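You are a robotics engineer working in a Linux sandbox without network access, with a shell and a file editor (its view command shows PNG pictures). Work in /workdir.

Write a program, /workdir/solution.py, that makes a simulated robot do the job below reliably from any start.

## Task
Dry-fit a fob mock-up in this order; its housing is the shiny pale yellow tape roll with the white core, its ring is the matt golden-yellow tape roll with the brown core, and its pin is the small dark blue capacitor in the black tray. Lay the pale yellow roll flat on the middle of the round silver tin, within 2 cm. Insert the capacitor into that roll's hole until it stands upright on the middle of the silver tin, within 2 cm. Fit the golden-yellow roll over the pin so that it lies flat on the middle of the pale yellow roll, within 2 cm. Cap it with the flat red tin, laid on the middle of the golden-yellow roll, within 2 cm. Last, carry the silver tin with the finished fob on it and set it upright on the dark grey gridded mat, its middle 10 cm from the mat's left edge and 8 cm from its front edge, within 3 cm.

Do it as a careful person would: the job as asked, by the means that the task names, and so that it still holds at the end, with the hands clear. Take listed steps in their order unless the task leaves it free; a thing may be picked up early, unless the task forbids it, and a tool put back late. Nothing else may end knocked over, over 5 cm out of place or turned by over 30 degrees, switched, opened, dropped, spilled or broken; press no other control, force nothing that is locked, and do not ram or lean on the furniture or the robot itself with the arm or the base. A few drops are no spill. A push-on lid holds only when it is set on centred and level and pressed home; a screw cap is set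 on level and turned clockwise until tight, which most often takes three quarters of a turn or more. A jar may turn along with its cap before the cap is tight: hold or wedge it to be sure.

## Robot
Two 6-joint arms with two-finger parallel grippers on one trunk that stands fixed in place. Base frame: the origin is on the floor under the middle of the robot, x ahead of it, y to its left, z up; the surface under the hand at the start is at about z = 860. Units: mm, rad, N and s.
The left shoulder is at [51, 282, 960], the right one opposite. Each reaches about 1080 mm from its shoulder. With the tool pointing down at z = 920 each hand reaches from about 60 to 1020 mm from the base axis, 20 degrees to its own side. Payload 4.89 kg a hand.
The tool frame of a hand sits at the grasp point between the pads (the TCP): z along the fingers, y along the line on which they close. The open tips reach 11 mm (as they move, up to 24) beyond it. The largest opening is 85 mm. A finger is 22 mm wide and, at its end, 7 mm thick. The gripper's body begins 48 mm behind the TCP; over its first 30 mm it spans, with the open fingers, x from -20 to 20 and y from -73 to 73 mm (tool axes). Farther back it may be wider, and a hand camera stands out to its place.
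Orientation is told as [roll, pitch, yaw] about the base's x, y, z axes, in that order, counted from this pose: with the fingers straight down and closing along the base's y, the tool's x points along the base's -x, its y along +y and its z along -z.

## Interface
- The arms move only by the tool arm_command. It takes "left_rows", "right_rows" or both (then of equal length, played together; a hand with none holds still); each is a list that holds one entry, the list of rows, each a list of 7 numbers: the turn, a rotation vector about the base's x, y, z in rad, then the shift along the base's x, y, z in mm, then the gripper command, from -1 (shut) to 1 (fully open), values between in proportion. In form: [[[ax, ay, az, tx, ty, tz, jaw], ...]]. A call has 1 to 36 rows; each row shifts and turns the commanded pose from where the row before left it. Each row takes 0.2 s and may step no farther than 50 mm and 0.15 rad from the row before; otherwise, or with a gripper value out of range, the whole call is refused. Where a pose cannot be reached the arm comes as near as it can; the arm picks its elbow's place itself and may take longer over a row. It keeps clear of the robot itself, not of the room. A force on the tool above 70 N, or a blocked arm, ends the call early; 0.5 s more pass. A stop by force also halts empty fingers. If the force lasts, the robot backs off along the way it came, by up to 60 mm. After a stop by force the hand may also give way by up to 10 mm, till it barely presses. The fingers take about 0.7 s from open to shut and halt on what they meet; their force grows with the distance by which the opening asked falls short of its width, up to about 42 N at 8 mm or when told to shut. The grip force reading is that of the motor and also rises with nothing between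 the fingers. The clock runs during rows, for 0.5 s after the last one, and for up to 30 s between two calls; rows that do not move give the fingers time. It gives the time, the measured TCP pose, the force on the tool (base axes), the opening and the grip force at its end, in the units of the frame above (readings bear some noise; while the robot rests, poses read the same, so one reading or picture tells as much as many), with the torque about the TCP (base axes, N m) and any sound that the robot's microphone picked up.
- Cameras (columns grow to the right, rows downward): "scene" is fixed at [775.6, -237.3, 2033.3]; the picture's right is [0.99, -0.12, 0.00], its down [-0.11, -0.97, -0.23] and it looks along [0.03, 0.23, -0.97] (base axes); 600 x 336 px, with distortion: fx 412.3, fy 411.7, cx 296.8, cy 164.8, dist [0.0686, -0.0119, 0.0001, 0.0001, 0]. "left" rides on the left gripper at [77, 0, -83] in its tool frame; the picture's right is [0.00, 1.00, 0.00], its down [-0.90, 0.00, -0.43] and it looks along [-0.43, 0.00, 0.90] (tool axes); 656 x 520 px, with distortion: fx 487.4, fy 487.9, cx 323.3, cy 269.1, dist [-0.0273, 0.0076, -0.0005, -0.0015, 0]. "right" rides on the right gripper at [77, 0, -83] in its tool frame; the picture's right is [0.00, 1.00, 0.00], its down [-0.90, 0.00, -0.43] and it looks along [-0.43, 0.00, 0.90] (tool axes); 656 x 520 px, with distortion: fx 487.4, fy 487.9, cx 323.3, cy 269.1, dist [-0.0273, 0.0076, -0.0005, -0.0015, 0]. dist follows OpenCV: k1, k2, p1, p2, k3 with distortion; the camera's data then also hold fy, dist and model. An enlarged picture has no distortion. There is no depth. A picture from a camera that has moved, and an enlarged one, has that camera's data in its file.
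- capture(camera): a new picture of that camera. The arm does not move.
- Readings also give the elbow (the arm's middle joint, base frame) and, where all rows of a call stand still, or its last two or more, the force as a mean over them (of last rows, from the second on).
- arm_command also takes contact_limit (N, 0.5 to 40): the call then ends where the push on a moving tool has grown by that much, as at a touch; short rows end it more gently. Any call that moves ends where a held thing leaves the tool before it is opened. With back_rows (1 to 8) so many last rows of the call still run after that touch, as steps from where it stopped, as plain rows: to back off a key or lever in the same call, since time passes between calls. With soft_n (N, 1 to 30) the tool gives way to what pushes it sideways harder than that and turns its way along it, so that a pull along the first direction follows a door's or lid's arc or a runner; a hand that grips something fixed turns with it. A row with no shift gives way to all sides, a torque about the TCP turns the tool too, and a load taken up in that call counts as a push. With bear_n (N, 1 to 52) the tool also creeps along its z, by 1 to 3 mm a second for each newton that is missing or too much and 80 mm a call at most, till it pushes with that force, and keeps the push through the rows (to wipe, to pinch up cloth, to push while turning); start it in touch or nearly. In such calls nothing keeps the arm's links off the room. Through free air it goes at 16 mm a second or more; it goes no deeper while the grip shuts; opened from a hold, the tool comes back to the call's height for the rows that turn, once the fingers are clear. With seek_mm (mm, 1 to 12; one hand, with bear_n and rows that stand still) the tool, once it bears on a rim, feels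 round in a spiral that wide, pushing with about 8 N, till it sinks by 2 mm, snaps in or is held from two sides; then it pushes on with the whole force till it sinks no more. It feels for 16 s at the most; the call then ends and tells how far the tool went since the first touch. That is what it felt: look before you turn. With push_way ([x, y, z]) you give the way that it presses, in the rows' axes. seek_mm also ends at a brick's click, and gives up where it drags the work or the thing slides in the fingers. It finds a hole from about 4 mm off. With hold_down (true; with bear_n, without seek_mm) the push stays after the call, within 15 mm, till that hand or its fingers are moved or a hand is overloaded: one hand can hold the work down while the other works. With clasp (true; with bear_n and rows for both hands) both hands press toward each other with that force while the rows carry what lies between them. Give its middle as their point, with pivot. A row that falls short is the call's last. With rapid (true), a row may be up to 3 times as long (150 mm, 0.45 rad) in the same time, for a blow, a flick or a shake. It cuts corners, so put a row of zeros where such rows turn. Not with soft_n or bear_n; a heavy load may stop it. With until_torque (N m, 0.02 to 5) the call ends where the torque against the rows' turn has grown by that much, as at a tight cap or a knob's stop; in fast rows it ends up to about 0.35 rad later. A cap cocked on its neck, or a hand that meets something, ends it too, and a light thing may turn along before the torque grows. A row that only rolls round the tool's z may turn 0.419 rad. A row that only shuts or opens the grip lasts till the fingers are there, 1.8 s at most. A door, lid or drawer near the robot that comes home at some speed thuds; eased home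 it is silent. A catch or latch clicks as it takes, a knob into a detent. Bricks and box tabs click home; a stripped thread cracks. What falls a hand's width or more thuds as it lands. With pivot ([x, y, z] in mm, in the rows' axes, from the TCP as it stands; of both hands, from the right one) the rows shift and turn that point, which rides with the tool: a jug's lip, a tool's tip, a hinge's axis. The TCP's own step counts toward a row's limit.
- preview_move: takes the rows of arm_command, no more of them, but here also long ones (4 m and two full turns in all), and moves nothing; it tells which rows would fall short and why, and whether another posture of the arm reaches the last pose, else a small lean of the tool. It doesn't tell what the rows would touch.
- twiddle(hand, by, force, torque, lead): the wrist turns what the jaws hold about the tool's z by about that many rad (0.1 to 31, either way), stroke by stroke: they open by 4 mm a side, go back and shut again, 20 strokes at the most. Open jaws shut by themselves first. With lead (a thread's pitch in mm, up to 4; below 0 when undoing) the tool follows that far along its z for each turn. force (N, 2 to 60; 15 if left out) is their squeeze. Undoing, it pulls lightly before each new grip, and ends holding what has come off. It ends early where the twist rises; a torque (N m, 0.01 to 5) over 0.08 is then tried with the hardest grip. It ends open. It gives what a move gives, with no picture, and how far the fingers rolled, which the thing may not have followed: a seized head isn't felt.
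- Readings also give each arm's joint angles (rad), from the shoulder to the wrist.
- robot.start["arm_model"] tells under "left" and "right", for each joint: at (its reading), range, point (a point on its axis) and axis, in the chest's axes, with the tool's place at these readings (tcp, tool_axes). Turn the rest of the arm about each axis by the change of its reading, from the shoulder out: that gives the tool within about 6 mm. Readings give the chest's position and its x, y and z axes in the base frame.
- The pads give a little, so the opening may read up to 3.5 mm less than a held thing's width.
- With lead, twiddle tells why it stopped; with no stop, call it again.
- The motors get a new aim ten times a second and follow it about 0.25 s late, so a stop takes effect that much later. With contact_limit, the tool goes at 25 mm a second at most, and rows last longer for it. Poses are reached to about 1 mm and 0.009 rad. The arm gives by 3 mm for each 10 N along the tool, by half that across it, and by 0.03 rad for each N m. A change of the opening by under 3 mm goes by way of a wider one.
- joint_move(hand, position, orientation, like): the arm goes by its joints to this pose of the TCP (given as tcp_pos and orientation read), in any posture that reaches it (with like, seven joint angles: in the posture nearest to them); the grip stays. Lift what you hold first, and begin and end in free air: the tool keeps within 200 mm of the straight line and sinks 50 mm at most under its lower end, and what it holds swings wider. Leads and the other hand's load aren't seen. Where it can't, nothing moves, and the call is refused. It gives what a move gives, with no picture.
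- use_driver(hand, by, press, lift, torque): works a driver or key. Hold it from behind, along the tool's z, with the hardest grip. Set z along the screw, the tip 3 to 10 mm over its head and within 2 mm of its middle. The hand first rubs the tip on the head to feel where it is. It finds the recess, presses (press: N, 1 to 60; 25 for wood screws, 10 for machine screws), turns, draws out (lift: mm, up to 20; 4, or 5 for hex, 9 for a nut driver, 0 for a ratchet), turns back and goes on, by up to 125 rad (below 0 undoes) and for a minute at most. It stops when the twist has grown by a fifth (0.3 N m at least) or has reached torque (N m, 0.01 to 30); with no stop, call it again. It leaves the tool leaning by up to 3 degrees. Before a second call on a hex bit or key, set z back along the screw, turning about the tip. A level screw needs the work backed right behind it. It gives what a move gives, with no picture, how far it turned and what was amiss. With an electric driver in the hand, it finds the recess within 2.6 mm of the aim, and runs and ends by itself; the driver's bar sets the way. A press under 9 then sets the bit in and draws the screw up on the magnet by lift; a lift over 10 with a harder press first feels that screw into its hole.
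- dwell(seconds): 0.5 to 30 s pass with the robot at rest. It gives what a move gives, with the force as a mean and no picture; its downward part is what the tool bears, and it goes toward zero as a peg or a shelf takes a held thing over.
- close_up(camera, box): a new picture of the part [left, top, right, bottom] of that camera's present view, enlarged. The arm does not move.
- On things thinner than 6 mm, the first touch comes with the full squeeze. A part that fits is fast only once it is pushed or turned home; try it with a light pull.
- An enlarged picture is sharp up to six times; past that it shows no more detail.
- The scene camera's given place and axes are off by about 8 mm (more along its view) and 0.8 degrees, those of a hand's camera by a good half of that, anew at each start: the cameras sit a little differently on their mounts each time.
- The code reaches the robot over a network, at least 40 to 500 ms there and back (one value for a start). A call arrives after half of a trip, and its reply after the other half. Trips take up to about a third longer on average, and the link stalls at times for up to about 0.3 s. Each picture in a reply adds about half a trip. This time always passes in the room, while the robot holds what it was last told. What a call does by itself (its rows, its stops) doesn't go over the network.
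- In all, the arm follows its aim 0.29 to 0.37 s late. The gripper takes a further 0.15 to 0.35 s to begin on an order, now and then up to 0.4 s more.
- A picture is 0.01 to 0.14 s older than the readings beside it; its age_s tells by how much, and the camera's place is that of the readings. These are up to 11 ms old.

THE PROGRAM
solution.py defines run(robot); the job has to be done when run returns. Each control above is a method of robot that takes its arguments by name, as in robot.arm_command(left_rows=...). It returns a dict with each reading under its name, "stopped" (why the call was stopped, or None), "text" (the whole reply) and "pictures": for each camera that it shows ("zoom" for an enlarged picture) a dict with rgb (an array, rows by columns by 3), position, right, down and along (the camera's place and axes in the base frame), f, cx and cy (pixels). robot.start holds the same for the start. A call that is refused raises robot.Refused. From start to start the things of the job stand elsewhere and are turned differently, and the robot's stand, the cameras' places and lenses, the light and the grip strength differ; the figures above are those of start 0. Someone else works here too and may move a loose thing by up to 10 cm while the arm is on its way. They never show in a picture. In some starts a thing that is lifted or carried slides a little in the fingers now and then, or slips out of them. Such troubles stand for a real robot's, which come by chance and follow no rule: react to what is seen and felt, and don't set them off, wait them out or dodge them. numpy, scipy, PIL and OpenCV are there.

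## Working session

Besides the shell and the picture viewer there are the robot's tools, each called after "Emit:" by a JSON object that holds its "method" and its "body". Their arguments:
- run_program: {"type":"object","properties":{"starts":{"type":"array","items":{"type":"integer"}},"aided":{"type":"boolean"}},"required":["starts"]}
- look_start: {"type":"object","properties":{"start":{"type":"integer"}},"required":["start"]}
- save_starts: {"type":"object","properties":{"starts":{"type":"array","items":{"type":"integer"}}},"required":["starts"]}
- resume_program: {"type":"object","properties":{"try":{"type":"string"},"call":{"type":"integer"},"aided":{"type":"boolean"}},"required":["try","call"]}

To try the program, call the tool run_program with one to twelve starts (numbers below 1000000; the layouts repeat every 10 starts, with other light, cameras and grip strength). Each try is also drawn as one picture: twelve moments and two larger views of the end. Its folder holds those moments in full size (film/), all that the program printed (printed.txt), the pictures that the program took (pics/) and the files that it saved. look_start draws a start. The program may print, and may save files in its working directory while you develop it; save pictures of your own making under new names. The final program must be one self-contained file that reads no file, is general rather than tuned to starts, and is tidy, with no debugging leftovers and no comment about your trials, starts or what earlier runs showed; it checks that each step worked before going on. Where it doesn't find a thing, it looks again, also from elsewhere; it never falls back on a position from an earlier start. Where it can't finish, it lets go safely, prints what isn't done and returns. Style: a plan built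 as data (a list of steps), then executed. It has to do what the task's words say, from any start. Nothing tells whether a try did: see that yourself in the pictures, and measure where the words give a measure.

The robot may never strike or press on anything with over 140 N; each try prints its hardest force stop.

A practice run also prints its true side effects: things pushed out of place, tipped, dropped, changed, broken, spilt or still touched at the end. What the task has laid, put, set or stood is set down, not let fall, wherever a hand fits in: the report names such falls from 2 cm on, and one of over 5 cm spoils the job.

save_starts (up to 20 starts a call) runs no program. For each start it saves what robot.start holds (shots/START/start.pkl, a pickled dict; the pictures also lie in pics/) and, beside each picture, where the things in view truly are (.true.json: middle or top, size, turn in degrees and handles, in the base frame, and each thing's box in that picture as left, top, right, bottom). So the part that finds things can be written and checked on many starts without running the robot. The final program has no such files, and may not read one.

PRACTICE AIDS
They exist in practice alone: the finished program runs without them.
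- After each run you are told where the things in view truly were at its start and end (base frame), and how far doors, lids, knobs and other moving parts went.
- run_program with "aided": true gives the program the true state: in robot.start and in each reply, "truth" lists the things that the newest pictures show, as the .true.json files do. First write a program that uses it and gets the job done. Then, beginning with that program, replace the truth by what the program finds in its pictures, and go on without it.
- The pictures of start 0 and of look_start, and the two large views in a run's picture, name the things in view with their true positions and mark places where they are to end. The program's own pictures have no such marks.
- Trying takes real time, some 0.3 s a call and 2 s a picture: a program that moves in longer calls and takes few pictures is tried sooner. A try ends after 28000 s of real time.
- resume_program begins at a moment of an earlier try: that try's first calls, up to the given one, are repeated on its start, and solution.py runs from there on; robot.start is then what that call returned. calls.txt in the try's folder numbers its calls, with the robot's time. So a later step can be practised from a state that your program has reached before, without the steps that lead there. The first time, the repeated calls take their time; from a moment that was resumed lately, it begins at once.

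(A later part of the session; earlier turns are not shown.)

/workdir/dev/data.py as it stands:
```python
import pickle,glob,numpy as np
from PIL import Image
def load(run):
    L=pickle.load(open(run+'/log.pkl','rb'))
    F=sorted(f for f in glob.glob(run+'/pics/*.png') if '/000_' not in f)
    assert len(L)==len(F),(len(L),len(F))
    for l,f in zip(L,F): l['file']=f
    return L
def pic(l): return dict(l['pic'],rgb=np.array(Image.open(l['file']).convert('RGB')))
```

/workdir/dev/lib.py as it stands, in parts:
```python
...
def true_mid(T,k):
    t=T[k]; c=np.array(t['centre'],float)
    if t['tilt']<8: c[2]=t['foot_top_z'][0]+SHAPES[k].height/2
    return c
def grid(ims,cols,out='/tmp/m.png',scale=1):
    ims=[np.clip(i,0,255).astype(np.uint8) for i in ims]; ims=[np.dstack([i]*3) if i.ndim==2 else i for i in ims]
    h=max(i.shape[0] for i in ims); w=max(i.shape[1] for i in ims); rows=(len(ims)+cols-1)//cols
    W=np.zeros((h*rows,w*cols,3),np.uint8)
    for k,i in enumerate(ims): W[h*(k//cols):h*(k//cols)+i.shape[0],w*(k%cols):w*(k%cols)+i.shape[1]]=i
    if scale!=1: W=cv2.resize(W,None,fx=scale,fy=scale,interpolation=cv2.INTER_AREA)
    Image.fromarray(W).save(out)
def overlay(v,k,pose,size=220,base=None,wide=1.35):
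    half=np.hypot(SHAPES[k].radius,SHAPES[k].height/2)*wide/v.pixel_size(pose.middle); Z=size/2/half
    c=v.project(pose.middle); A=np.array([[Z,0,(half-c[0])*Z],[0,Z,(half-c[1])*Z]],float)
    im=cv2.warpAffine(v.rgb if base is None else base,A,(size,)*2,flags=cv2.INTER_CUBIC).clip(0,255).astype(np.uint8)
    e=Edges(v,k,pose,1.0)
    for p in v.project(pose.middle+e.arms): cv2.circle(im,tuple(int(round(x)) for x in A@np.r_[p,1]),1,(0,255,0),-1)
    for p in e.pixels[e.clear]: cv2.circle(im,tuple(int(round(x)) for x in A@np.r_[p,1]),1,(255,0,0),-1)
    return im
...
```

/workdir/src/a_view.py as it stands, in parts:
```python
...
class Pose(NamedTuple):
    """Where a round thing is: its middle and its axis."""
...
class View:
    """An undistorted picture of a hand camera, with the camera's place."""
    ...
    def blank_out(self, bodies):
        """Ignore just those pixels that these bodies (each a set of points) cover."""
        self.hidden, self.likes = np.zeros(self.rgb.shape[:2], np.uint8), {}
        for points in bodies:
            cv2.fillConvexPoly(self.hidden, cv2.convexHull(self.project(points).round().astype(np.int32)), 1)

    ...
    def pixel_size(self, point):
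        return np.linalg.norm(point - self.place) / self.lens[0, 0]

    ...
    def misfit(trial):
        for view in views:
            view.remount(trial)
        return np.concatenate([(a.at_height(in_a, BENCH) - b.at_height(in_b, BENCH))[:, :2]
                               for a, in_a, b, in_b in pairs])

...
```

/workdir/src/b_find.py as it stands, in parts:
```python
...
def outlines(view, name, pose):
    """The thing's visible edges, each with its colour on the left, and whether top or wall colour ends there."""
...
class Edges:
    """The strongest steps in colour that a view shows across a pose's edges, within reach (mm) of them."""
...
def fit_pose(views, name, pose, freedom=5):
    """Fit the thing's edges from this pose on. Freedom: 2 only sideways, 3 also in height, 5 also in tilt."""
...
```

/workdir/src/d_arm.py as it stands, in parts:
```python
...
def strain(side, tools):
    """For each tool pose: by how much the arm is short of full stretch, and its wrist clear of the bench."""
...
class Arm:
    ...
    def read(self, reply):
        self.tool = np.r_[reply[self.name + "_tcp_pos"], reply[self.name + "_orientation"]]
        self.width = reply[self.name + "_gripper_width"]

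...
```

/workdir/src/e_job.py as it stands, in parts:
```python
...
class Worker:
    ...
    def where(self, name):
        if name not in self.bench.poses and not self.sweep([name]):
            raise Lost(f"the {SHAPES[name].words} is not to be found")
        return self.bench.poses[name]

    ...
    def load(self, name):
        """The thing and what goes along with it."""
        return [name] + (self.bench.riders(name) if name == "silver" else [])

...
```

Emit:
{"method": "run_program", "body": {"starts": [20,21,22], "aided": true}}

```text
start 20: the program ran to its end; ended at 275 s after 158 calls; force stops 0; side effects: none; picture: runs/011_start20/film.png
truly, at the start (base frame, mm): heat tape roll middle [757.0, 125.0, 870.0], turned -82.0 degrees; alcohol pad tin middle [713.0, 26.0, 871.0], turned -83.0 degrees; capacitor middle [720.0, 280.0, 879.0], turned -90.0 degrees; insulating tape middle [620.0, -93.0, 869.0], turned 167.0 degrees; flux tin middle [700.0, -290.0, 864.0], turned -90.0 degrees; gridded bench mat middle [1044.0, -87.0, 861.0], turned -90.0 degrees; antistatic tray middle [720.0, 280.0, 871.0], turned -90.0 degrees; flux tin lid middle [700.0, -290.0, 867.0], turned -90.0 degrees
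truly, at the end (base frame, mm): heat tape roll middle [901.0, 113.0, 895.0], turned -76.0 degrees; alcohol pad tin middle [902.0, 113.0, 873.0], turned -81.0 degrees; insulating tape middle [902.0, 114.0, 914.0], turned 167.0 degrees; flux tin middle [902.0, 115.0, 928.0], turned -89.0 degrees; gridded bench mat middle [1044.0, -87.0, 861.0], turned -90.0 degrees; antistatic tray middle [720.0, 280.0, 871.0], turned -90.0 degrees; cleaning cloth middle [669.0, 618.0, 861.0], its own corners [[582.0, 693.0, 861.0], [594.0, 536.0, 861.0], [750.0, 545.0, 861.0], [739.0, 702.0, 861.0]], 100% lying open
truly, parts that move: disc hub turns from 0 (shut) to 360 (open) degrees: -0 at the start, -0 to -0 on the way, -0 at the end; reset lever turns from 0 (shut) to 22 (open) degrees: -0 at the start, -0 to -0 on the way, -0 at the end; voltage dial turns from 0 (shut) to 240 (open) degrees: 0 at the start, 0 to 0 on the way, 0 at the end; fan push switch slides from 0 (shut) to 3 (open) mm: -0 at the start, -0 to -0 on the way, -0 at the end; fan rotor turns from 0 (shut) to 360 (open) degrees: 0 at the start, 0 to 0 on the way, 0 at the end
Trouble: the pale yellow roll is not seen where it should be
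Trouble: the left arm was stopped: stopped in row 15 (left hand): the force on the tool changed by as much as
All steps are done.

start 21: the program ran to its end; ended at 523 s after 284 calls; force stops 0; side effects: none; picture: runs/011_start21/film.png
truly, at the start (base frame, mm): heat tape roll middle [565.0, -156.0, 870.0], turned -150.0 degrees; alcohol pad tin middle [673.0, 64.0, 871.0], turned 13.0 degrees; capacitor middle [670.0, 280.0, 879.0], turned -90.0 degrees; insulating tape middle [549.0, -54.0, 869.0], turned -105.0 degrees; flux tin middle [650.0, -290.0, 864.0], turned -90.0 degrees; gridded bench mat middle [994.0, -87.0, 861.0], turned -90.0 degrees; flux tin lid middle [650.0, -290.0, 867.0], turned -90.0 degrees; antistatic tray middle [670.0, 280.0, 871.0], turned -90.0 degrees; fine screwdriver middle [771.0, -526.0, 865.0], turned 92.0 degrees; card adapter middle [892.0, -204.0, 909.0], turned -88.0 degrees; fine screwdriver middle [788.0, -530.0, 865.0], turned 90.0 degrees; card loader board middle [890.0, -213.0, 882.0], turned -88.0 degrees; disc hub middle [920.0, -203.0, 919.0], turned to -0.0 degrees (shut 0.0, open 360.0); fine screwdriver middle [805.0, -534.0, 865.0], turned 88.0 degrees; green test board middle [885.0, -485.0, 865.0], turned -86.0 degrees; printed drive tray middle [930.0, -205.0, 897.0], turned -90.0 degrees
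truly, at the end (base frame, mm): heat tape roll middle [851.0, 110.0, 895.0], turned -131.0 degrees; alcohol pad tin middle [852.0, 111.0, 873.0], turned 13.0 degrees; insulating tape middle [851.0, 111.0, 914.0], turned -109.0 degrees; flux tin middle [851.0, 111.0, 928.0], turned -90.0 degrees; gridded bench mat middle [994.0, -87.0, 861.0], turned -90.0 degrees; antistatic tray middle [669.0, 282.0, 871.0], turned -90.0 degrees; fine screwdriver middle [771.0, -526.0, 865.0], turned 92.0 degrees
truly, parts that move: disc hub turns from 0 (shut) to 360 (open) degrees: -0 at the start, -0 to -0 on the way, -0 at the end; reset lever turns from 0 (shut) to 22 (open) degrees: -0 at the start, -0 to -0 on the way, -0 at the end; fan push switch slides from 0 (shut) to 3 (open) mm: -0 at the start, -0 to -0 on the way, -0 at the end; fan rotor turns from 0 (shut) to 360 (open) degrees: 0 at the start, 0 to 0 on the way, 0 at the end; voltage dial turns from 0 (shut) to 240 (open) degrees: 0 at the start, 0 to 0 on the way, 0 at the end
Trouble: the golden-yellow roll is not seen where it should be
Trouble: the pale yellow roll is not seen where it should be
Trouble: the pale yellow roll is not seen where it should be
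All steps are done.

start 22: the program ran to its end; ended at 481 s after 256 calls; force stops 0; side effects: none; picture: runs/011_start22/film.png
truly, at the start (base frame, mm): heat tape roll middle [727.0, -10.0, 870.0], turned 179.0 degrees; alcohol pad tin middle [720.0, 83.0, 871.0], turned -140.0 degrees; capacitor middle [770.0, 280.0, 879.0], turned -90.0 degrees; insulating tape middle [707.0, -210.0, 869.0], turned -22.0 degrees; flux tin middle [750.0, -290.0, 864.0], turned -90.0 degrees; gridded bench mat middle [1094.0, -87.0, 861.0], turned -90.0 degrees; flux tin lid middle [750.0, -290.0, 867.0], turned -90.0 degrees; antistatic tray middle [770.0, 280.0, 871.0], turned -90.0 degrees
truly, at the end (base frame, mm): heat tape roll middle [948.0, 53.0, 895.0], turned -146.0 degrees; alcohol pad tin middle [949.0, 54.0, 873.0], turned -105.0 degrees; insulating tape middle [948.0, 53.0, 914.0], turned 14.0 degrees; flux tin middle [947.0, 52.0, 928.0], turned -55.0 degrees; gridded bench mat middle [1094.0, -87.0, 861.0], turned -90.0 degrees; antistatic tray middle [770.0, 280.0, 871.0], turned -90.0 degrees; cleaning cloth middle [718.0, 618.0, 861.0], its own corners [[632.0, 693.0, 861.0], [643.0, 536.0, 861.0], [800.0, 545.0, 861.0], [789.0, 702.0, 861.0]], 100% lying open
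truly, parts that move: disc hub turns from 0 (shut) to 360 (open) degrees: -0 at the start, -0 to -0 on the way, -0 at the end; fan rotor turns from 0 (shut) to 360 (open) degrees: 0 at the start, 0 to 0 on the way, 0 at the end; voltage dial turns from 0 (shut) to 240 (open) degrees: 0 at the start, 0 to 0 on the way, 0 at the end; reset lever turns from 0 (shut) to 22 (open) degrees: -0 at the start, -0 to -0 on the way, -0 at the end; fan push switch slides from 0 (shut) to 3 (open) mm: -0 at the start, -0 to -0 on the way, -0 at the end
he red tin is not seen where it should be
Trouble: the red tin is not seen where it should be
Trouble: the red tin is not seen where it should be
Trouble: the red tin is not seen where it should be
Trouble: the red tin is not seen where it should be
Trouble: the red tin is not seen where it should be
Trouble: the red tin is not seen where it should be
Trouble: the red tin is not seen where it should be
Trouble: the red tin is not seen where it should be
Not done: carry the silver tin to the mat
```

```bash
cd /workdir && cat >> dev/lib.py <<'EOF'
def LOG(run):
    run=run if run.startswith('runs/') else 'runs/'+run.replace('s','_start'); return load(run)
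def VIEW(l): return View(pic(l),l['tool'],l['width'],l['mount'],l['bench'])
EOF
for s in 20 21; do echo == $s; grep -B6 -A0 '^Trouble' runs/011_start$s/out.txt | cut -c1-170; done; echo == 22;  grep -m3 -B7 -A0 '^Trouble' runs/011_start22/out.txt | cut -c1-170;  grep  '^Trouble' runs/011_start22/out.txt | uniq -c
```

```text
== 20
      look 13
       locate_held pale () [616.2  39.3 907.6] t0 e0.87 c0.60
    33 62.5 l 24 [616.1, 41.1, 883.7] [-0.  0. -0.] w 56.6 37.4 F [-0.3, 0.2, 0.5] stopped in row 22 (left hand): the force on the tool changed
        truth pale [617.0, 41.0, 870.0] 0
    34 64.1 l 1 [616.1, 41.1, 883.7] [-0.  0. -0.] w 74.4 0.1 F [0.1, 0.1, 0.0] 
    35 65.9 l 5 [616.3, 41.2, 943.3] [-0.  0. -0.] w 74.4 0.0 F [0.4, 0.4, 0.6] 
Trouble: the pale yellow roll is not seen where it should be
--
    78 137.2 l 6 [620.0, -97.1, 953.3] [-0. -0.  0.] w 85.1 0.1 F [-1.0, -0.3, 0.6] 
      look 27
       fit_pose gold () [620.3 -94.2 869.7] t1 e0.99 c0.97
       fit_pose gold (2,) [620.4 -94.2 869.2] t0 e0.99 c0.96
    80 141.2 l 15 [620.4, -91.8, 889.4] [-1.  0. -0.] w 85.1 0.2 F [0.6, 1.9, 1.2] stopped in row 15 (left hand): the force on the tool changed
        truth gold [619.0, -164.0, 869.0] 0
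Trouble: the left arm was stopped: stopped in row 15 (left hand): the force on the tool changed by as much as was asked; the commanded pose now lies on the row's line, as
== 21
    58 114.7 l 15 [548.0, -53.7, 878.8] [ 0.  0. -0.] w 85.2 0.0 F [-1.0, -0.1, -0.2] 
        truth gold [559.0, -141.0, 869.0] 0
    59 115.7 l 1 [550.1, -52.9, 881.1] [ 0.  0. -0.] w 85.2 0.0 F [0.6, -0.2, -0.7] 
      look 20
       fit_pose gold () [549.9 -53.5 868.5] t0 e0.00 c0.00
       search gold () None
Trouble: the golden-yellow roll is not seen where it should be
--
      look 53
       locate_held pale () [686.5 -29.3 905.3] t0 e0.84 c0.79
    144 282.0 l 23 [685.7, -30.5, 883.8] [-0. -0. 35.] w 56.0 28.8 F [0.8, -0.1, -0.3] stopped in row 22 (left hand): the force on the tool changed
        truth pale [686.0, -30.0, 870.0] 0
    145 283.4 l 1 [685.7, -30.5, 883.8] [-0. -0. 35.] w 74.4 0.1 F [0.7, 1.1, 0.1] 
    146 285.3 l 5 [685.3, -30.3, 944.9] [-0. -0. 35.] w 74.4 0.2 F [0.0, -0.6, 1.0] 
Trouble: the pale yellow roll is not seen where it should be
--
      look 62
       locate_held pale () [695.2 -26.  905.9] t0 e0.86 c0.80
    170 328.9 l 24 [697.2, -29.2, 883.7] [  0.  -0. -30.] w 57.0 28.3 F [0.2, 1.1, 0.7] stopped in row 23 (left hand): the force on the tool changed
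        truth pale [696.0, -29.0, 870.0] 0
    171 330.3 l 1 [697.2, -29.2, 883.6] [  0.  -0. -30.] w 74.0 0.0 F [-0.2, 0.1, -0.3] 
    172 332.1 l 5 [697.3, -29.6, 943.5] [  0.  -0. -30.] w 74.0 0.1 F [-1.0, 0.1, -0.4] 
Trouble: the pale yellow roll is not seen where it should be
== 22
    141 246.0 l 5 [759.5, 213.2, 1100.2] [-0.  0. -0.] w 85.2 0.3 F [-1.0, 0.0, 0.1] 
      look 50
  CHOOSE silver ('left', 'cost -167 [948.   62.1 881.8] [ 0. 66. 90.] open 85 ->', '[950.  112.  873.5] t0') 0.1s
    143 250.7 l 25 [807.1, 175.8, 1064.2] [-0. 17. 23.] w 85.2 0.1 F [0.2, -0.1, 0.2] 
      look 51
       fit_pose red () [946.7  52.2 928.4] t0 e0.00 c0.00
       search red () None
Trouble: the red tin is not seen where it should be
--
    151 264.7 l 5 [759.0, 215.1, 1100.9] [0. 0. 0.] w 85.2 0.0 F [-0.6, 0.1, -0.9] 
      look 55
  CHOOSE silver ('left', 'cost -167 [948.   62.1 881.8] [ 0. 66. 90.] open 85 ->', '[950.  112.  873.5] t0') 0.1s
    153 269.1 l 25 [806.5, 175.6, 1065.9] [ 0. 17. 23.] w 85.2 0.0 F [-0.2, -0.4, 0.2] 
      look 56
       fit_pose red () [946.2  51.9 929.2] t0 e0.00 c0.00
       search red () None
Trouble: the red tin is not seen where it should be
--
    161 283.0 l 5 [759.0, 215.0, 1101.6] [0. 0. 0.] w 85.2 0.0 F [0.4, -0.1, -0.2] 
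      look 60
  CHOOSE silver ('left', 'cost -167 [948.   62.1 881.8] [ 0. 66. 90.] open 85 ->', '[950.  112.  873.5] t0') 0.1s
    163 287.5 l 25 [807.2, 176.5, 1064.8] [-1. 17. 23.] w 85.2 0.0 F [0.4, -0.1, 0.0] 
      look 61
       fit_pose red () [946.2  51.9 928.9] t0 e0.00 c0.00
       search red () [989.9  24.6 860.7] t11 e0.32 c0.85
Trouble: the red tin is not seen where it should be
     12 Trouble: the red tin is not seen where it should be
```

```bash
cd /workdir && sed -n '/CHOOSE pale/,/^Trouble/p' runs/011_start20/out.txt | head -32 | cut -c1-150; echo ...; sed -n '/CHOOSE silver/,$p' runs/011_start22/out.txt | grep -v 'truth \(pale\|gold\|lid\|red\)\|look' | head -48 | cut -c1-150; sed -n '143,144p' runs/011_start22/calls.txt | cut -c1-300
```

```text
  CHOOSE pale ('left', 'cost 1 [757.3 124.1 883.3] [0. 0. 0.] open 83 ->', '[713.   25.1 893. ] t0') 0.1s
    19 43.5 l 13 [758.7, 125.0, 950.5] [-0.  0.  0.] w 85.0 0.0 F [-0.6, 0.3, -0.5] 
      look 8
       fit_pose pale () [757.5 124.  869.6] t0 e0.96 c0.97
       fit_pose pale (2,) [757.3 124.  870. ] t0 e0.97 c0.98
    21 47.2 l 14 [756.6, 123.5, 883.2] [-0.  0. -0.] w 85.0 0.0 F [-0.3, 0.1, -0.2] 
      look 9
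       fit_pose pale () [757.1 123.9 869.9] t0 e0.85 c0.67
       fit_pose pale (2,) [757.  123.9 870. ] t0 e0.84 c0.66
    23 49.0 l 1 [756.6, 123.6, 883.2] [-0.  0. -0.] w 57.5 6.4 F [0.2, 0.4, 0.2] 
        truth pale [757.0, 124.0, 870.0] 0
    24 50.4 l 1 [756.6, 123.6, 883.4] [-0.  0. -0.] w 57.5 39.1 F [-0.2, -0.1, 0.1] 
    25 51.9 l 3 [756.9, 123.6, 918.5] [-0.  0. -0.] w 57.5 39.2 F [-0.2, -0.6, 0.1] 
        truth pale [757.0, 124.0, 905.0] 0
      look 10
       locate_held pale () [757.4 122.5 905.1] t0 e0.84 c0.49
    27 54.0 l 6 [712.1, 24.8, 919.9] [-0.  0. -0.] w 56.6 37.3 F [-0.2, 0.1, -1.0] 
        truth pale [712.0, 25.0, 906.0] 0
      look 11
       locate_held pale () [712.6  23.8 906.2] t0 e0.85 c0.54
       fit_pose silver (2,) [712.6  24.9 871.5] t0 e0.81 c0.39
       fit_pose pale () [712.6  23.8 906.2] t0 e0.00 c0.00
       search pale () None
    29 55.3 l 1 [712.0, 24.8, 921.7] [-0.  0. -0.] w 56.6 38.1 F [-0.7, -0.4, -0.2] 
        truth pale [712.0, 25.0, 908.0] 0
      look 12
       locate_held pale () [712.3  23.9 908.1] t0 e0.85 c0.53
    31 57.2 l 5 [615.8, 40.3, 921.2] [-0.  0. -0.] w 56.6 37.1 F [0.6, 0.5, 0.0] 
        truth pale [616.0, 40.0, 908.0] 0
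      look 13
       locate_held pale () [616.2  39.3 907.6] t0 e0.87 c0.60
    33 62.5 l 24 [616.1, 41.1, 883.7] [-0.  0. -0.] w 56.6 37.4 F [-0.3, 0.2, 0.5] stopped in row 22 (left hand): the force on the tool changed
...
  CHOOSE silver ('left', 'cost -172 [724.6  90.1 879.8] [ 0. 66. 54.] open 85 ->', '[950.  112.  873.5] t0') 0.1s
    86 161.5 l 20 [724.7, 91.5, 968.0] [-1. 66. 53.] w 85.2 0.1 F [-0.4, 0.2, -0.4] 
       fit_pose red () [719.   83.3 928.2] t1 e0.95 c0.88
       fit_pose red (2,) [718.5  82.8 926.9] t0 e0.73 c0.94
    88 166.4 l 18 [723.9, 88.5, 880.0] [-1. 66. 53.] w 85.2 0.1 F [0.5, 0.5, 1.5] 
    89 167.4 l 1 [725.2, 90.6, 878.5] [ 1. 66. 55.] w 85.2 0.2 F [0.2, 0.2, 0.8] 
    90 168.4 l 1 [724.8, 89.4, 880.1] [ 0. 66. 54.] w 85.2 0.0 F [0.7, -0.2, 0.5] 
       fit_pose red () [718.   82.6 926.5] t1 e0.80 c0.86
       fit_pose red (2,) [718.   82.6 926.9] t0 e0.57 c0.86
    92 170.3 l 1 [724.8, 89.4, 880.2] [ 0. 66. 54.] w 60.0 8.6 F [0.3, 0.4, 0.2] 
        truth pin [717.0, 83.0, 898.0] 0
    93 172.3 l 1 [724.8, 89.5, 880.3] [ 0. 66. 54.] w 60.0 40.0 F [0.2, -0.2, 0.1] 
    94 173.9 l 4 [742.2, 95.7, 900.2] [ 0. 66. 61.] w 60.0 39.2 F [-0.7, 0.2, -1.9] 
        truth silver [738.0, 89.0, 891.0] 0
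        truth pin [735.0, 89.0, 918.0] 0
        truth silver [739.0, 89.0, 892.0] 0
        truth pin [736.0, 89.0, 919.0] 0
       locate_held red (3,) [736.5  87.6 946.3] t0 e0.86 c0.83
    96 175.8 l 4 [776.9, 104.8, 902.9] [ 0. 66. 74.] w 60.0 40.1 F [-0.6, 0.0, -1.2] 
        truth silver [775.0, 97.0, 894.0] 0
        truth pin [772.0, 96.0, 921.0] 0
       locate_held red (3,) [772.7  95.5 948.6] t0 e0.87 c0.79
    98 177.7 l 4 [813.5, 114.9, 900.7] [ 1. 66. 88.] w 60.0 39.5 F [-0.2, 0.5, -1.7] 
        truth silver [813.0, 107.0, 892.0] 0
        truth pin [810.0, 106.0, 919.0] 0
       locate_held red (3,) [810.8 105.2 946.6] t0 e0.86 c0.85
    100 179.4 l 3 [830.2, 121.0, 901.7] [-0. 66. 94.] w 60.0 39.8 F [-0.4, 0.0, -2.1] 
        truth silver [831.0, 113.0, 893.0] 0
        truth pin [828.0, 112.0, 920.0] 0
       locate_held red (3,) [828.4 111.1 947. ] t0 e0.89 c0.87
    102 181.3 l 4 [863.6, 120.8, 899.9] [ 1. 66. 95.] w 60.0 39.7 F [0.9, -0.2, -2.3] 
        truth silver [864.0, 113.0, 891.0] 0
        truth pin [861.0, 111.0, 918.0] 0
       locate_held red (3,) [861.8 110.8 945.3] t0 e0.89 c0.87
    104 183.1 l 4 [898.4, 121.6, 900.0] [-0. 66. 94.] w 60.0 39.4 F [-0.1, -0.2, -1.2] 
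        truth silver [899.0, 113.0, 891.0] 0
        truth pin [896.0, 112.0, 918.0] 0
       locate_held red (3,) [896.6 111.5 945.5] t0 e0.91 c0.86
    106 185.0 l 4 [932.5, 121.1, 899.8] [ 0. 66. 94.] w 60.0 39.3 F [0.1, -1.1, -2.1] 
        truth silver [933.0, 113.0, 891.0] 0
        truth pin [930.0, 112.0, 918.0] 0
       locate_held red (3,) [930.6 111.4 945.8] t0 e0.87 c0.85
    108 186.5 l 2 [950.6, 121.3, 901.2] [ 1. 66. 95.] w 60.0 39.9 F [0.1, 0.9, -1.5] 
        truth silver [951.0, 113.0, 892.0] 0
        truth pin [948.0, 112.0, 919.0] 0
       locate_held red (3,) [949.2 111.1 946.4] t0 e0.85 c0.85
    110 190.2 l 15 [949.8, 120.9, 882.8] [-0. 67. 94.] w 60.0 39.1 F [1.0, -0.5, 0.3] stopped in row 13 (left hand): the force on the tool changed
        truth silver [951.0, 112.0, 874.0] 0
143 250.7 s arm_command
144 250.9 s capture
```

```bash
cd /workdir && sed -n '/^    110 /,$p' runs/011_start22/out.txt | grep -v 'truth \(pale\|gold\|lid\|red\)\|look' | head -58 | cut -c1-210; cat > /tmp/t.py <<'EOF'
exec(open('/workdir/dev/lib.py').read())
print(strain(1,np.array([[948,62.1,881.8+z,0,np.radians(66),np.pi/2] for z in (0,60,90,150)])))
print(strain(1,np.linspace([759,213,1100,0,0,0],[948,62.1,941.8,0,np.radians(66),np.pi/2],9)))
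EOF
python3 /tmp/t.py
```

```text
    110 190.2 l 15 [949.8, 120.9, 882.8] [-0. 67. 94.] w 60.0 39.1 F [1.0, -0.5, 0.3] stopped in row 13 (left hand): the force on the tool changed
        truth silver [951.0, 112.0, 874.0] 0
        truth pin [948.0, 111.0, 901.0] 0
    111 191.8 l 1 [949.8, 120.9, 882.8] [-0. 67. 94.] w 85.0 0.2 F [0.1, -0.9, 0.6] 
        truth silver [951.0, 112.0, 873.0] 0
        truth pin [948.0, 111.0, 900.0] 0
    112 193.6 l 5 [949.1, 120.7, 942.8] [ 0. 67. 94.] w 85.0 0.0 F [-0.3, -0.1, 0.6] 
    113 195.2 l 35 [943.7, 124.9, 970.7] [-1. 62. 84.] w 85.0 0.2 F [0.5, 0.5, -0.4] 
    115 197.5 l 15 [914.6, 125.0, 986.7] [-1. 45. 78.] w 85.0 0.0 F [-0.2, -1.3, 0.3] 
    117 199.0 l 21 [912.2, 126.0, 988.6] [-1. 45. 78.] w 85.0 0.1 F [0.3, 0.1, 0.1] 
       search silver () [1122.8 -173.5  871.5] t0 e0.38 c0.41
       search pale () None
       search pin () [1107.   -14.2  884.7] t128 e0.72 c0.64
       search gold () [950.5 113.4 924. ] t23 e0.49 c0.47
       search red () [948.3 111.6 929.5] t5 e0.88 c0.92
  KNOWN {'red': '[948.3 111.6 929.5] t5', 'gold': '[949.5 112.2 914.5] t0', 'pin': '[947.5 110.6 897.5] t0', 'pale': '[949.  111.9 895. ] t0', 'silver': '[950.  111.9 873.5] t0'} mat [868. 154.] tray [768. 280.
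Step: carry the silver tin to the mat
    119 206.7 l 20 [910.0, 125.9, 994.9] [-1. 45. 77.] w 85.0 0.1 F [-1.1, 0.2, -0.4] 
  CHOOSE silver ('left', 'cost -171 [949.  121.2 881.8] [ 0. 66. 96.] open 85 ->', '[948.   52.  873.5] t0') 0.1s
    121 211.3 l 9 [949.6, 120.7, 971.0] [-0. 66. 96.] w 85.0 0.0 F [0.1, -0.2, -0.1] 
       fit_pose red () [948.5 112.2 929.8] t4 e0.90 c0.89
       fit_pose red (2,) [948.6 111.9 929.5] t5 e0.91 c0.98
    123 216.0 l 18 [949.5, 121.3, 880.7] [ 1. 66. 97.] w 85.0 0.1 F [0.1, -0.8, 0.3] 
    124 217.0 l 1 [949.5, 121.3, 881.8] [-0. 66. 96.] w 85.0 0.0 F [0.1, 0.6, 0.5] 
       fit_pose red () [948.4 111.  928.2] t1 e0.84 c0.86
       fit_pose red (2,) [948.4 111.9 929.5] t5 e0.61 c0.87
    126 218.7 l 1 [949.6, 121.5, 882.7] [-0. 66. 96.] w 60.1 8.7 F [1.4, 0.5, 0.2] 
        truth silver [950.0, 112.0, 873.0] 0
    127 220.1 l 1 [949.6, 121.6, 882.7] [-0. 66. 96.] w 59.6 40.2 F [-0.6, -0.2, 0.4] 
    128 221.7 l 4 [949.0, 101.0, 900.3] [-0. 66. 94.] w 59.6 39.9 F [-0.2, -1.1, -1.7] 
        truth silver [950.0, 92.0, 891.0] 0
        truth pin [947.0, 91.0, 918.0] 0
       locate_held red (3,) [947.2  91.6 947.6] t5 e0.57 c0.87
    130 223.7 l 4 [948.7, 61.4, 900.2] [-0. 66. 91.] w 59.6 39.2 F [-0.5, 0.0, -2.1] 
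        truth silver [949.0, 52.0, 891.0] 0
        truth pin [946.0, 51.0, 918.0] 0
       locate_held red (3,) [946.7  52.  947.3] t5 e0.63 c0.82
    132 227.3 l 14 [948.4, 62.5, 882.8] [-0. 66. 91.] w 59.6 39.8 F [0.5, -0.1, -0.4] stopped in row 13 (left hand): the force on the tool changed
        truth silver [949.0, 54.0, 874.0] 0
        truth pin [946.0, 52.0, 901.0] 0
    133 228.9 l 1 [948.4, 62.5, 882.8] [-0. 66. 91.] w 85.2 0.0 F [0.1, 0.2, -0.2] 
        truth silver [949.0, 54.0, 873.0] 0
        truth pin [946.0, 52.0, 900.0] 0
    134 230.6 l 5 [947.6, 61.4, 942.0] [-0. 67. 91.] w 85.2 0.0 F [0.4, -0.3, 0.4] 
    135 232.3 l 35 [940.2, 67.1, 970.1] [-1. 63. 83.] w 85.2 0.0 F [-0.3, 0.4, -1.0] 
    137 236.4 l 15 [829.9, 81.8, 1020.5] [ 0. -0. 63.] w 85.2 0.1 F [-0.1, -0.7, 0.8] 
    139 239.9 l 12 [850.2, 141.7, 1019.8] [ 0. -0. -0.] w 85.2 0.1 F [-0.5, 0.0, -1.0] 
       search silver () [1123.9 -163.8  871.5] t0 e0.48 c0.45
       search pale () [933.1  53.  891.2] t51 e0.36 c0.26
       search pin () [ 965.4 -147.3  869.6] t129 e0.70 c0.54
       search gold () [947.4  52.5 914.2] t0 e0.59 c0.43
       search red () [946.6  53.  929.9] t5 e0.93 c0.91
       fit_pose red (3,) [946.7  52.2 928.4] t0 e0.72 c0.95
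  KNOWN {'red': '[946.7  52.2 928.4] t0', 'gold': '[947.5  53.2 914.5] t0', 'pin': '[945.4  51.8 897.5] t0', 'pale': '[947.   52.9 895. ] t0', 'silver': '[948.   52.8 873.5] t0'} mat [870. 214.] tray [768. 280.
Step: carry the silver tin to the mat
    141 246.0 l 5 [759.5, 213.2, 1100.2] [-0.  0. -0.] w 85.2 0.3 F [-1.0, 0.0, 0.1] 
  CHOOSE silver ('left', 'cost -167 [948.   62.1 881.8] [ 0. 66. 90.] open 85 ->', '[950.  112.  873.5] t0') 0.1s
    143 250.7 l 25 [807.1, 175.8, 1064.2] [-0. 17. 23.] w 85.2 0.1 F [0.2, -0.1, 0.2] 
(array([17.22, 13.48,  9.92, -0.52]), array([ 29.34,  89.34, 119.34, 179.34]))
(array([ 80.56,  32.55,  -8.05, -37.71, -54.19, -56.39, -44.24, -18.85,  13.48]), array([392.  , 383.41, 367.69, 344.31, 313.32, 274.75, 227.86, 169.5 ,  89.34]))
```

```bash
cd /workdir && cat > dev/acc.py <<'EOF'
import sys,re,glob,numpy as np
np.set_printoptions(precision=2,suppress=True,linewidth=200)
off=dict(pin=-2.5,red=.9,gold=.5,silver=.5,pale=0); S={}
for f in sorted(sum((glob.glob(f'runs/{a}*/out.txt') for a in sys.argv[1:]),[])):
    T={}; z=0
    for l in open(f):
        m=re.match(r'\s+truth (\w+) \[(.*)\] (\d+)',l)
        if m: T[m[1]]=(np.array(eval(m[2])),int(m[3]))
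        m=re.match(r'\s+\d+ [\d.]+ [lr] \d+ \[(.*?)\] \[(.*?)\]',l)
        if m: z=eval(m[1])[2]; lean=abs(float(m[2].split()[1]))
        m=re.match(r'\s+(fit_pose|locate_held) (\w+) (\(.*?\)) \[(.*)\] t(\d+) e(\S+) c(\S+)',l)
        if m and m[2] in T:
            c,t=T[m[2]]; d=np.array(m[4].split(),float)-c-[0,0,off[m[2]]]
            if np.linalg.norm(d)<25 and float(m[6])>0: S.setdefault((m[2],m[1][:6],m[3],'lean' if lean>40 else '','low' if z-c[2]<33 else 'high'),[]).append(np.r_[np.hypot(*d[:2]),d[2],int(m[5])-t,float(m[6]),float(m[7])])
print('dxy dz dtilt e c: median | worst')
for k,v in sorted(S.items()):
    v=np.array(v); print(*k,len(v),np.median(v,0),np.r_[np.abs(v[:,:3]).max(0),v[:,3:].min(0)])
EOF
python3 dev/acc.py 011; grep -n -B12 'search pale () None' runs/011_start21/out.txt | grep -v truth | grep 'fit_pose\|locate\|search pale' | cut -c1-120 | head
```

```text
dxy dz dtilt e c: median | worst
gold fit_po ()  high 8 [0.76 0.05 1.   0.96 0.97] [1.24 0.2  1.   0.94 0.92]
gold fit_po ()  low 3 [0.71 0.1  0.   0.98 0.88] [0.91 0.3  0.   0.96 0.75]
gold fit_po (2,)  high 11 [ 0.85 -0.2   0.    0.96  0.95] [1.26 1.5  0.   0.81 0.81]
gold fit_po (2,)  low 3 [ 0.91 -0.2   0.    0.94  0.89] [1.26 1.5  0.   0.5  0.76]
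gold fit_po (3,)  high 7 [ 0.72 -0.2   0.    0.96  0.99] [1.22 1.5  0.   0.72 0.86]
gold locate ()  low 6 [ 0.98 -0.2   0.    0.95  0.69] [1.2  0.8  0.   0.91 0.56]
pale fit_po ()  high 13 [ 0.58 -0.4   0.    0.96  0.97] [1.53 1.1  1.   0.92 0.94]
pale fit_po ()  low 8 [ 0.78 -0.05  0.    0.84  0.81] [1.35 0.4  0.   0.81 0.64]
pale fit_po (2,)  high 22 [0.77 0.   0.   0.96 0.97] [1.27 0.6  0.   0.88 0.8 ]
pale fit_po (2,)  low 8 [0.85 0.1  0.   0.84 0.81] [1.3  0.6  0.   0.75 0.64]
pale fit_po (3,)  high 11 [0.67 0.   0.   0.97 0.99] [2.22 1.4  0.   0.77 0.92]
pale locate ()  low 22 [ 1.01 -0.05  0.    0.83  0.73] [1.56 0.7  0.   0.78 0.43]
pin fit_po ()  high 10 [ 1.4  -2.95  1.    0.95  0.83] [ 6.26  9.6   8.    0.59 -0.  ]
pin fit_po ()  low 5 [ 2.3  -2.5   2.    0.97  0.92] [2.4  3.3  2.   0.82 0.65]
pin fit_po (2,)  high 10 [0.78 0.   0.   0.96 0.83] [1.3  0.4  0.   0.72 0.54]
pin fit_po (2,)  low 5 [0.63 0.   0.   0.85 0.93] [1.   0.4  0.   0.79 0.56]
pin fit_po (3,)  high 8 [ 0.71 -0.2   0.    0.96  0.72] [0.82 0.4  0.   0.69 0.48]
pin locate ()  low 12 [ 3.31 -4.    1.    0.92  0.73] [4.49 5.6  2.   0.87 0.66]
red fit_po ()  high 6 [1.05 0.9  2.   0.94 0.96] [1.4  2.6  4.   0.87 0.92]
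red fit_po ()  low 3 [ 0.72 -0.1   1.    0.94  0.98] [1.4  0.4  1.   0.92 0.96]
red fit_po () lean high 4 [1.32 0.8  4.   0.94 0.92] [2.33 1.3  5.   0.9  0.88]
red fit_po () lean low 4 [ 0.81 -0.7   1.    0.81  0.86] [1.08 1.2  1.   0.77 0.83]
red fit_po (2,)  high 6 [ 0.88 -0.2   0.    0.88  0.96] [1.   0.4  0.   0.79 0.91]
red fit_po (2,)  low 3 [ 0.73 -0.3   0.    0.74  0.98] [1.3  0.4  0.   0.74 0.96]
red fit_po (2,) lean high 4 [ 1.01 -0.    0.    0.78  0.93] [2.24 0.6  5.   0.73 0.9 ]
red fit_po (2,) lean low 4 [ 1.11 -0.    0.    0.59  0.88] [1.49 0.6  5.   0.46 0.86]
red fit_po (3,)  high 17 [ 0.81 -0.1   0.    0.83  0.94] [1.41 0.8  0.   0.72 0.93]
red locate ()  low 6 [ 1.09 -1.4   2.    0.86  0.81] [1.99 2.3  3.   0.81 0.62]
red locate (3,) lean low 25 [ 0.89 -1.2   0.    0.87  0.85] [1.65 1.7  5.   0.57 0.79]
silver fit_po (2,)  high 7 [0.82 0.   0.   0.86 0.5 ] [1.24 0.   0.   0.79 0.16]
silver fit_po (3,)  high 7 [0.63 0.   0.   0.82 1.  ] [1.   0.   0.   0.74 1.  ]
282-       locate_held pale () [651.8 -26.  904.5] t0 e0.81 c0.78
287-       locate_held pale () [672.2  63.  907. ] t0 e0.81 c0.86
288-       fit_pose silver (2,) [672.8  64.  871.5] t0 e0.97 c0.25
289-       fit_pose pale () [672.2  63.  907. ] t0 e0.00 c0.00
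290:       search pale () None
339-       locate_held pale () [686.  -29.4 904.7] t0 e0.84 c0.81
343-       locate_held pale () [673.1  63.  908. ] t0 e0.86 c0.81
344-       fit_pose silver (2,) [673.   64.8 871.5] t0 e0.95 c0.16
345-       fit_pose pale () [673.1  63.  908. ] t0 e0.00 c0.00
346:       search pale () None
```

```bash
cd /workdir && cat > /tmp/t.py <<'EOF'
exec(open('/workdir/dev/lib.py').read())
R={}; ims=[]
for run in sorted(glob.glob('runs/011_*')):
    for l in LOG(run):
        v=None
        for k in('pin','red'):
            if k not in l['truth']: continue
            c=true_mid(l['truth'],k); f=l['truth'][k]['foot_top_z'][0]
            if np.linalg.norm(c-l['tool'][:3])>110 or f not in((864,) if k=='pin' else(860,922,924)): continue
            v=v or VIEW(l); p=fit_pose([v],k,Pose(c),2).pose; e=Edges(v,k,p,1.0)
            if len(e.clear)<e.count: v.blank_out([]); e=Edges(v,k,p,1.0)
            if len(e.clear)<e.count: continue
            r=e.misfit(p.middle,np.eye(3))*max(v.pixel_size(c),.3); i=0
            for j,(o,_) in enumerate(outlines(v,k,p)):
                n=len(o); x=np.where(e.clear[i:i+n],r[i:i+n],np.nan); i+=n
                R.setdefault((k,l['tool'][4]>.5,j),[]).append(np.interp(np.linspace(0,1,7),np.linspace(0,1,n),x))
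            if k=='red' and len(ims)<10: ims.append(overlay(v,k,p,340,wide=1.15))
for k,x in sorted(R.items()): print(*k,len(x),np.nanmedian(x,0))
grid(ims,5)
EOF
python3 /tmp/t.py 2>/dev/null
```

```text
pin False 0 6 [0.13 0.27 0.1  0.09 0.28 0.27 0.03]
pin False 1 6 [-0.23 -0.01  0.06  0.1   0.08 -0.07 -0.18]
pin False 2 6 [-0.22 -0.19 -0.2  -0.21 -0.17 -0.21 -0.16]
pin False 3 6 [-0.26 -0.2  -0.18 -0.21 -0.22 -0.21 -0.24]
red False 0 13 [ 0.    0.05 -0.16 -0.1  -0.14 -0.01  0.01]
red False 1 13 [ 0.2   0.17 -0.01 -0.09 -0.11 -0.02 -0.12]
red False 2 13 [-0.34 -0.17  0.02  0.06  0.07 -0.03 -0.08]
red False 3 13 [-0.21 -0.22 -0.22 -0.16 -0.07 -0.03  0.06]
red False 4 13 [-0.05 -0.14 -0.25 -0.36 -0.38 -0.37 -0.38]
red True 0 8 [-0.36  0.24  0.23  0.5   0.48  0.11 -0.21]
red True 1 8 [ 0.36  0.5  -0.02 -0.01 -0.06 -0.07  0.04]
red True 2 8 [-0.46 -0.23  0.01  0.02  0.01 -0.16 -0.53]
red True 3 8 [-0.21 -0.03 -0.01 -0.   -0.01 -0.    0.01]
red True 4 8 [ 0.08  0.1   0.03 -0.04 -0.11 -0.13 -0.15]
```

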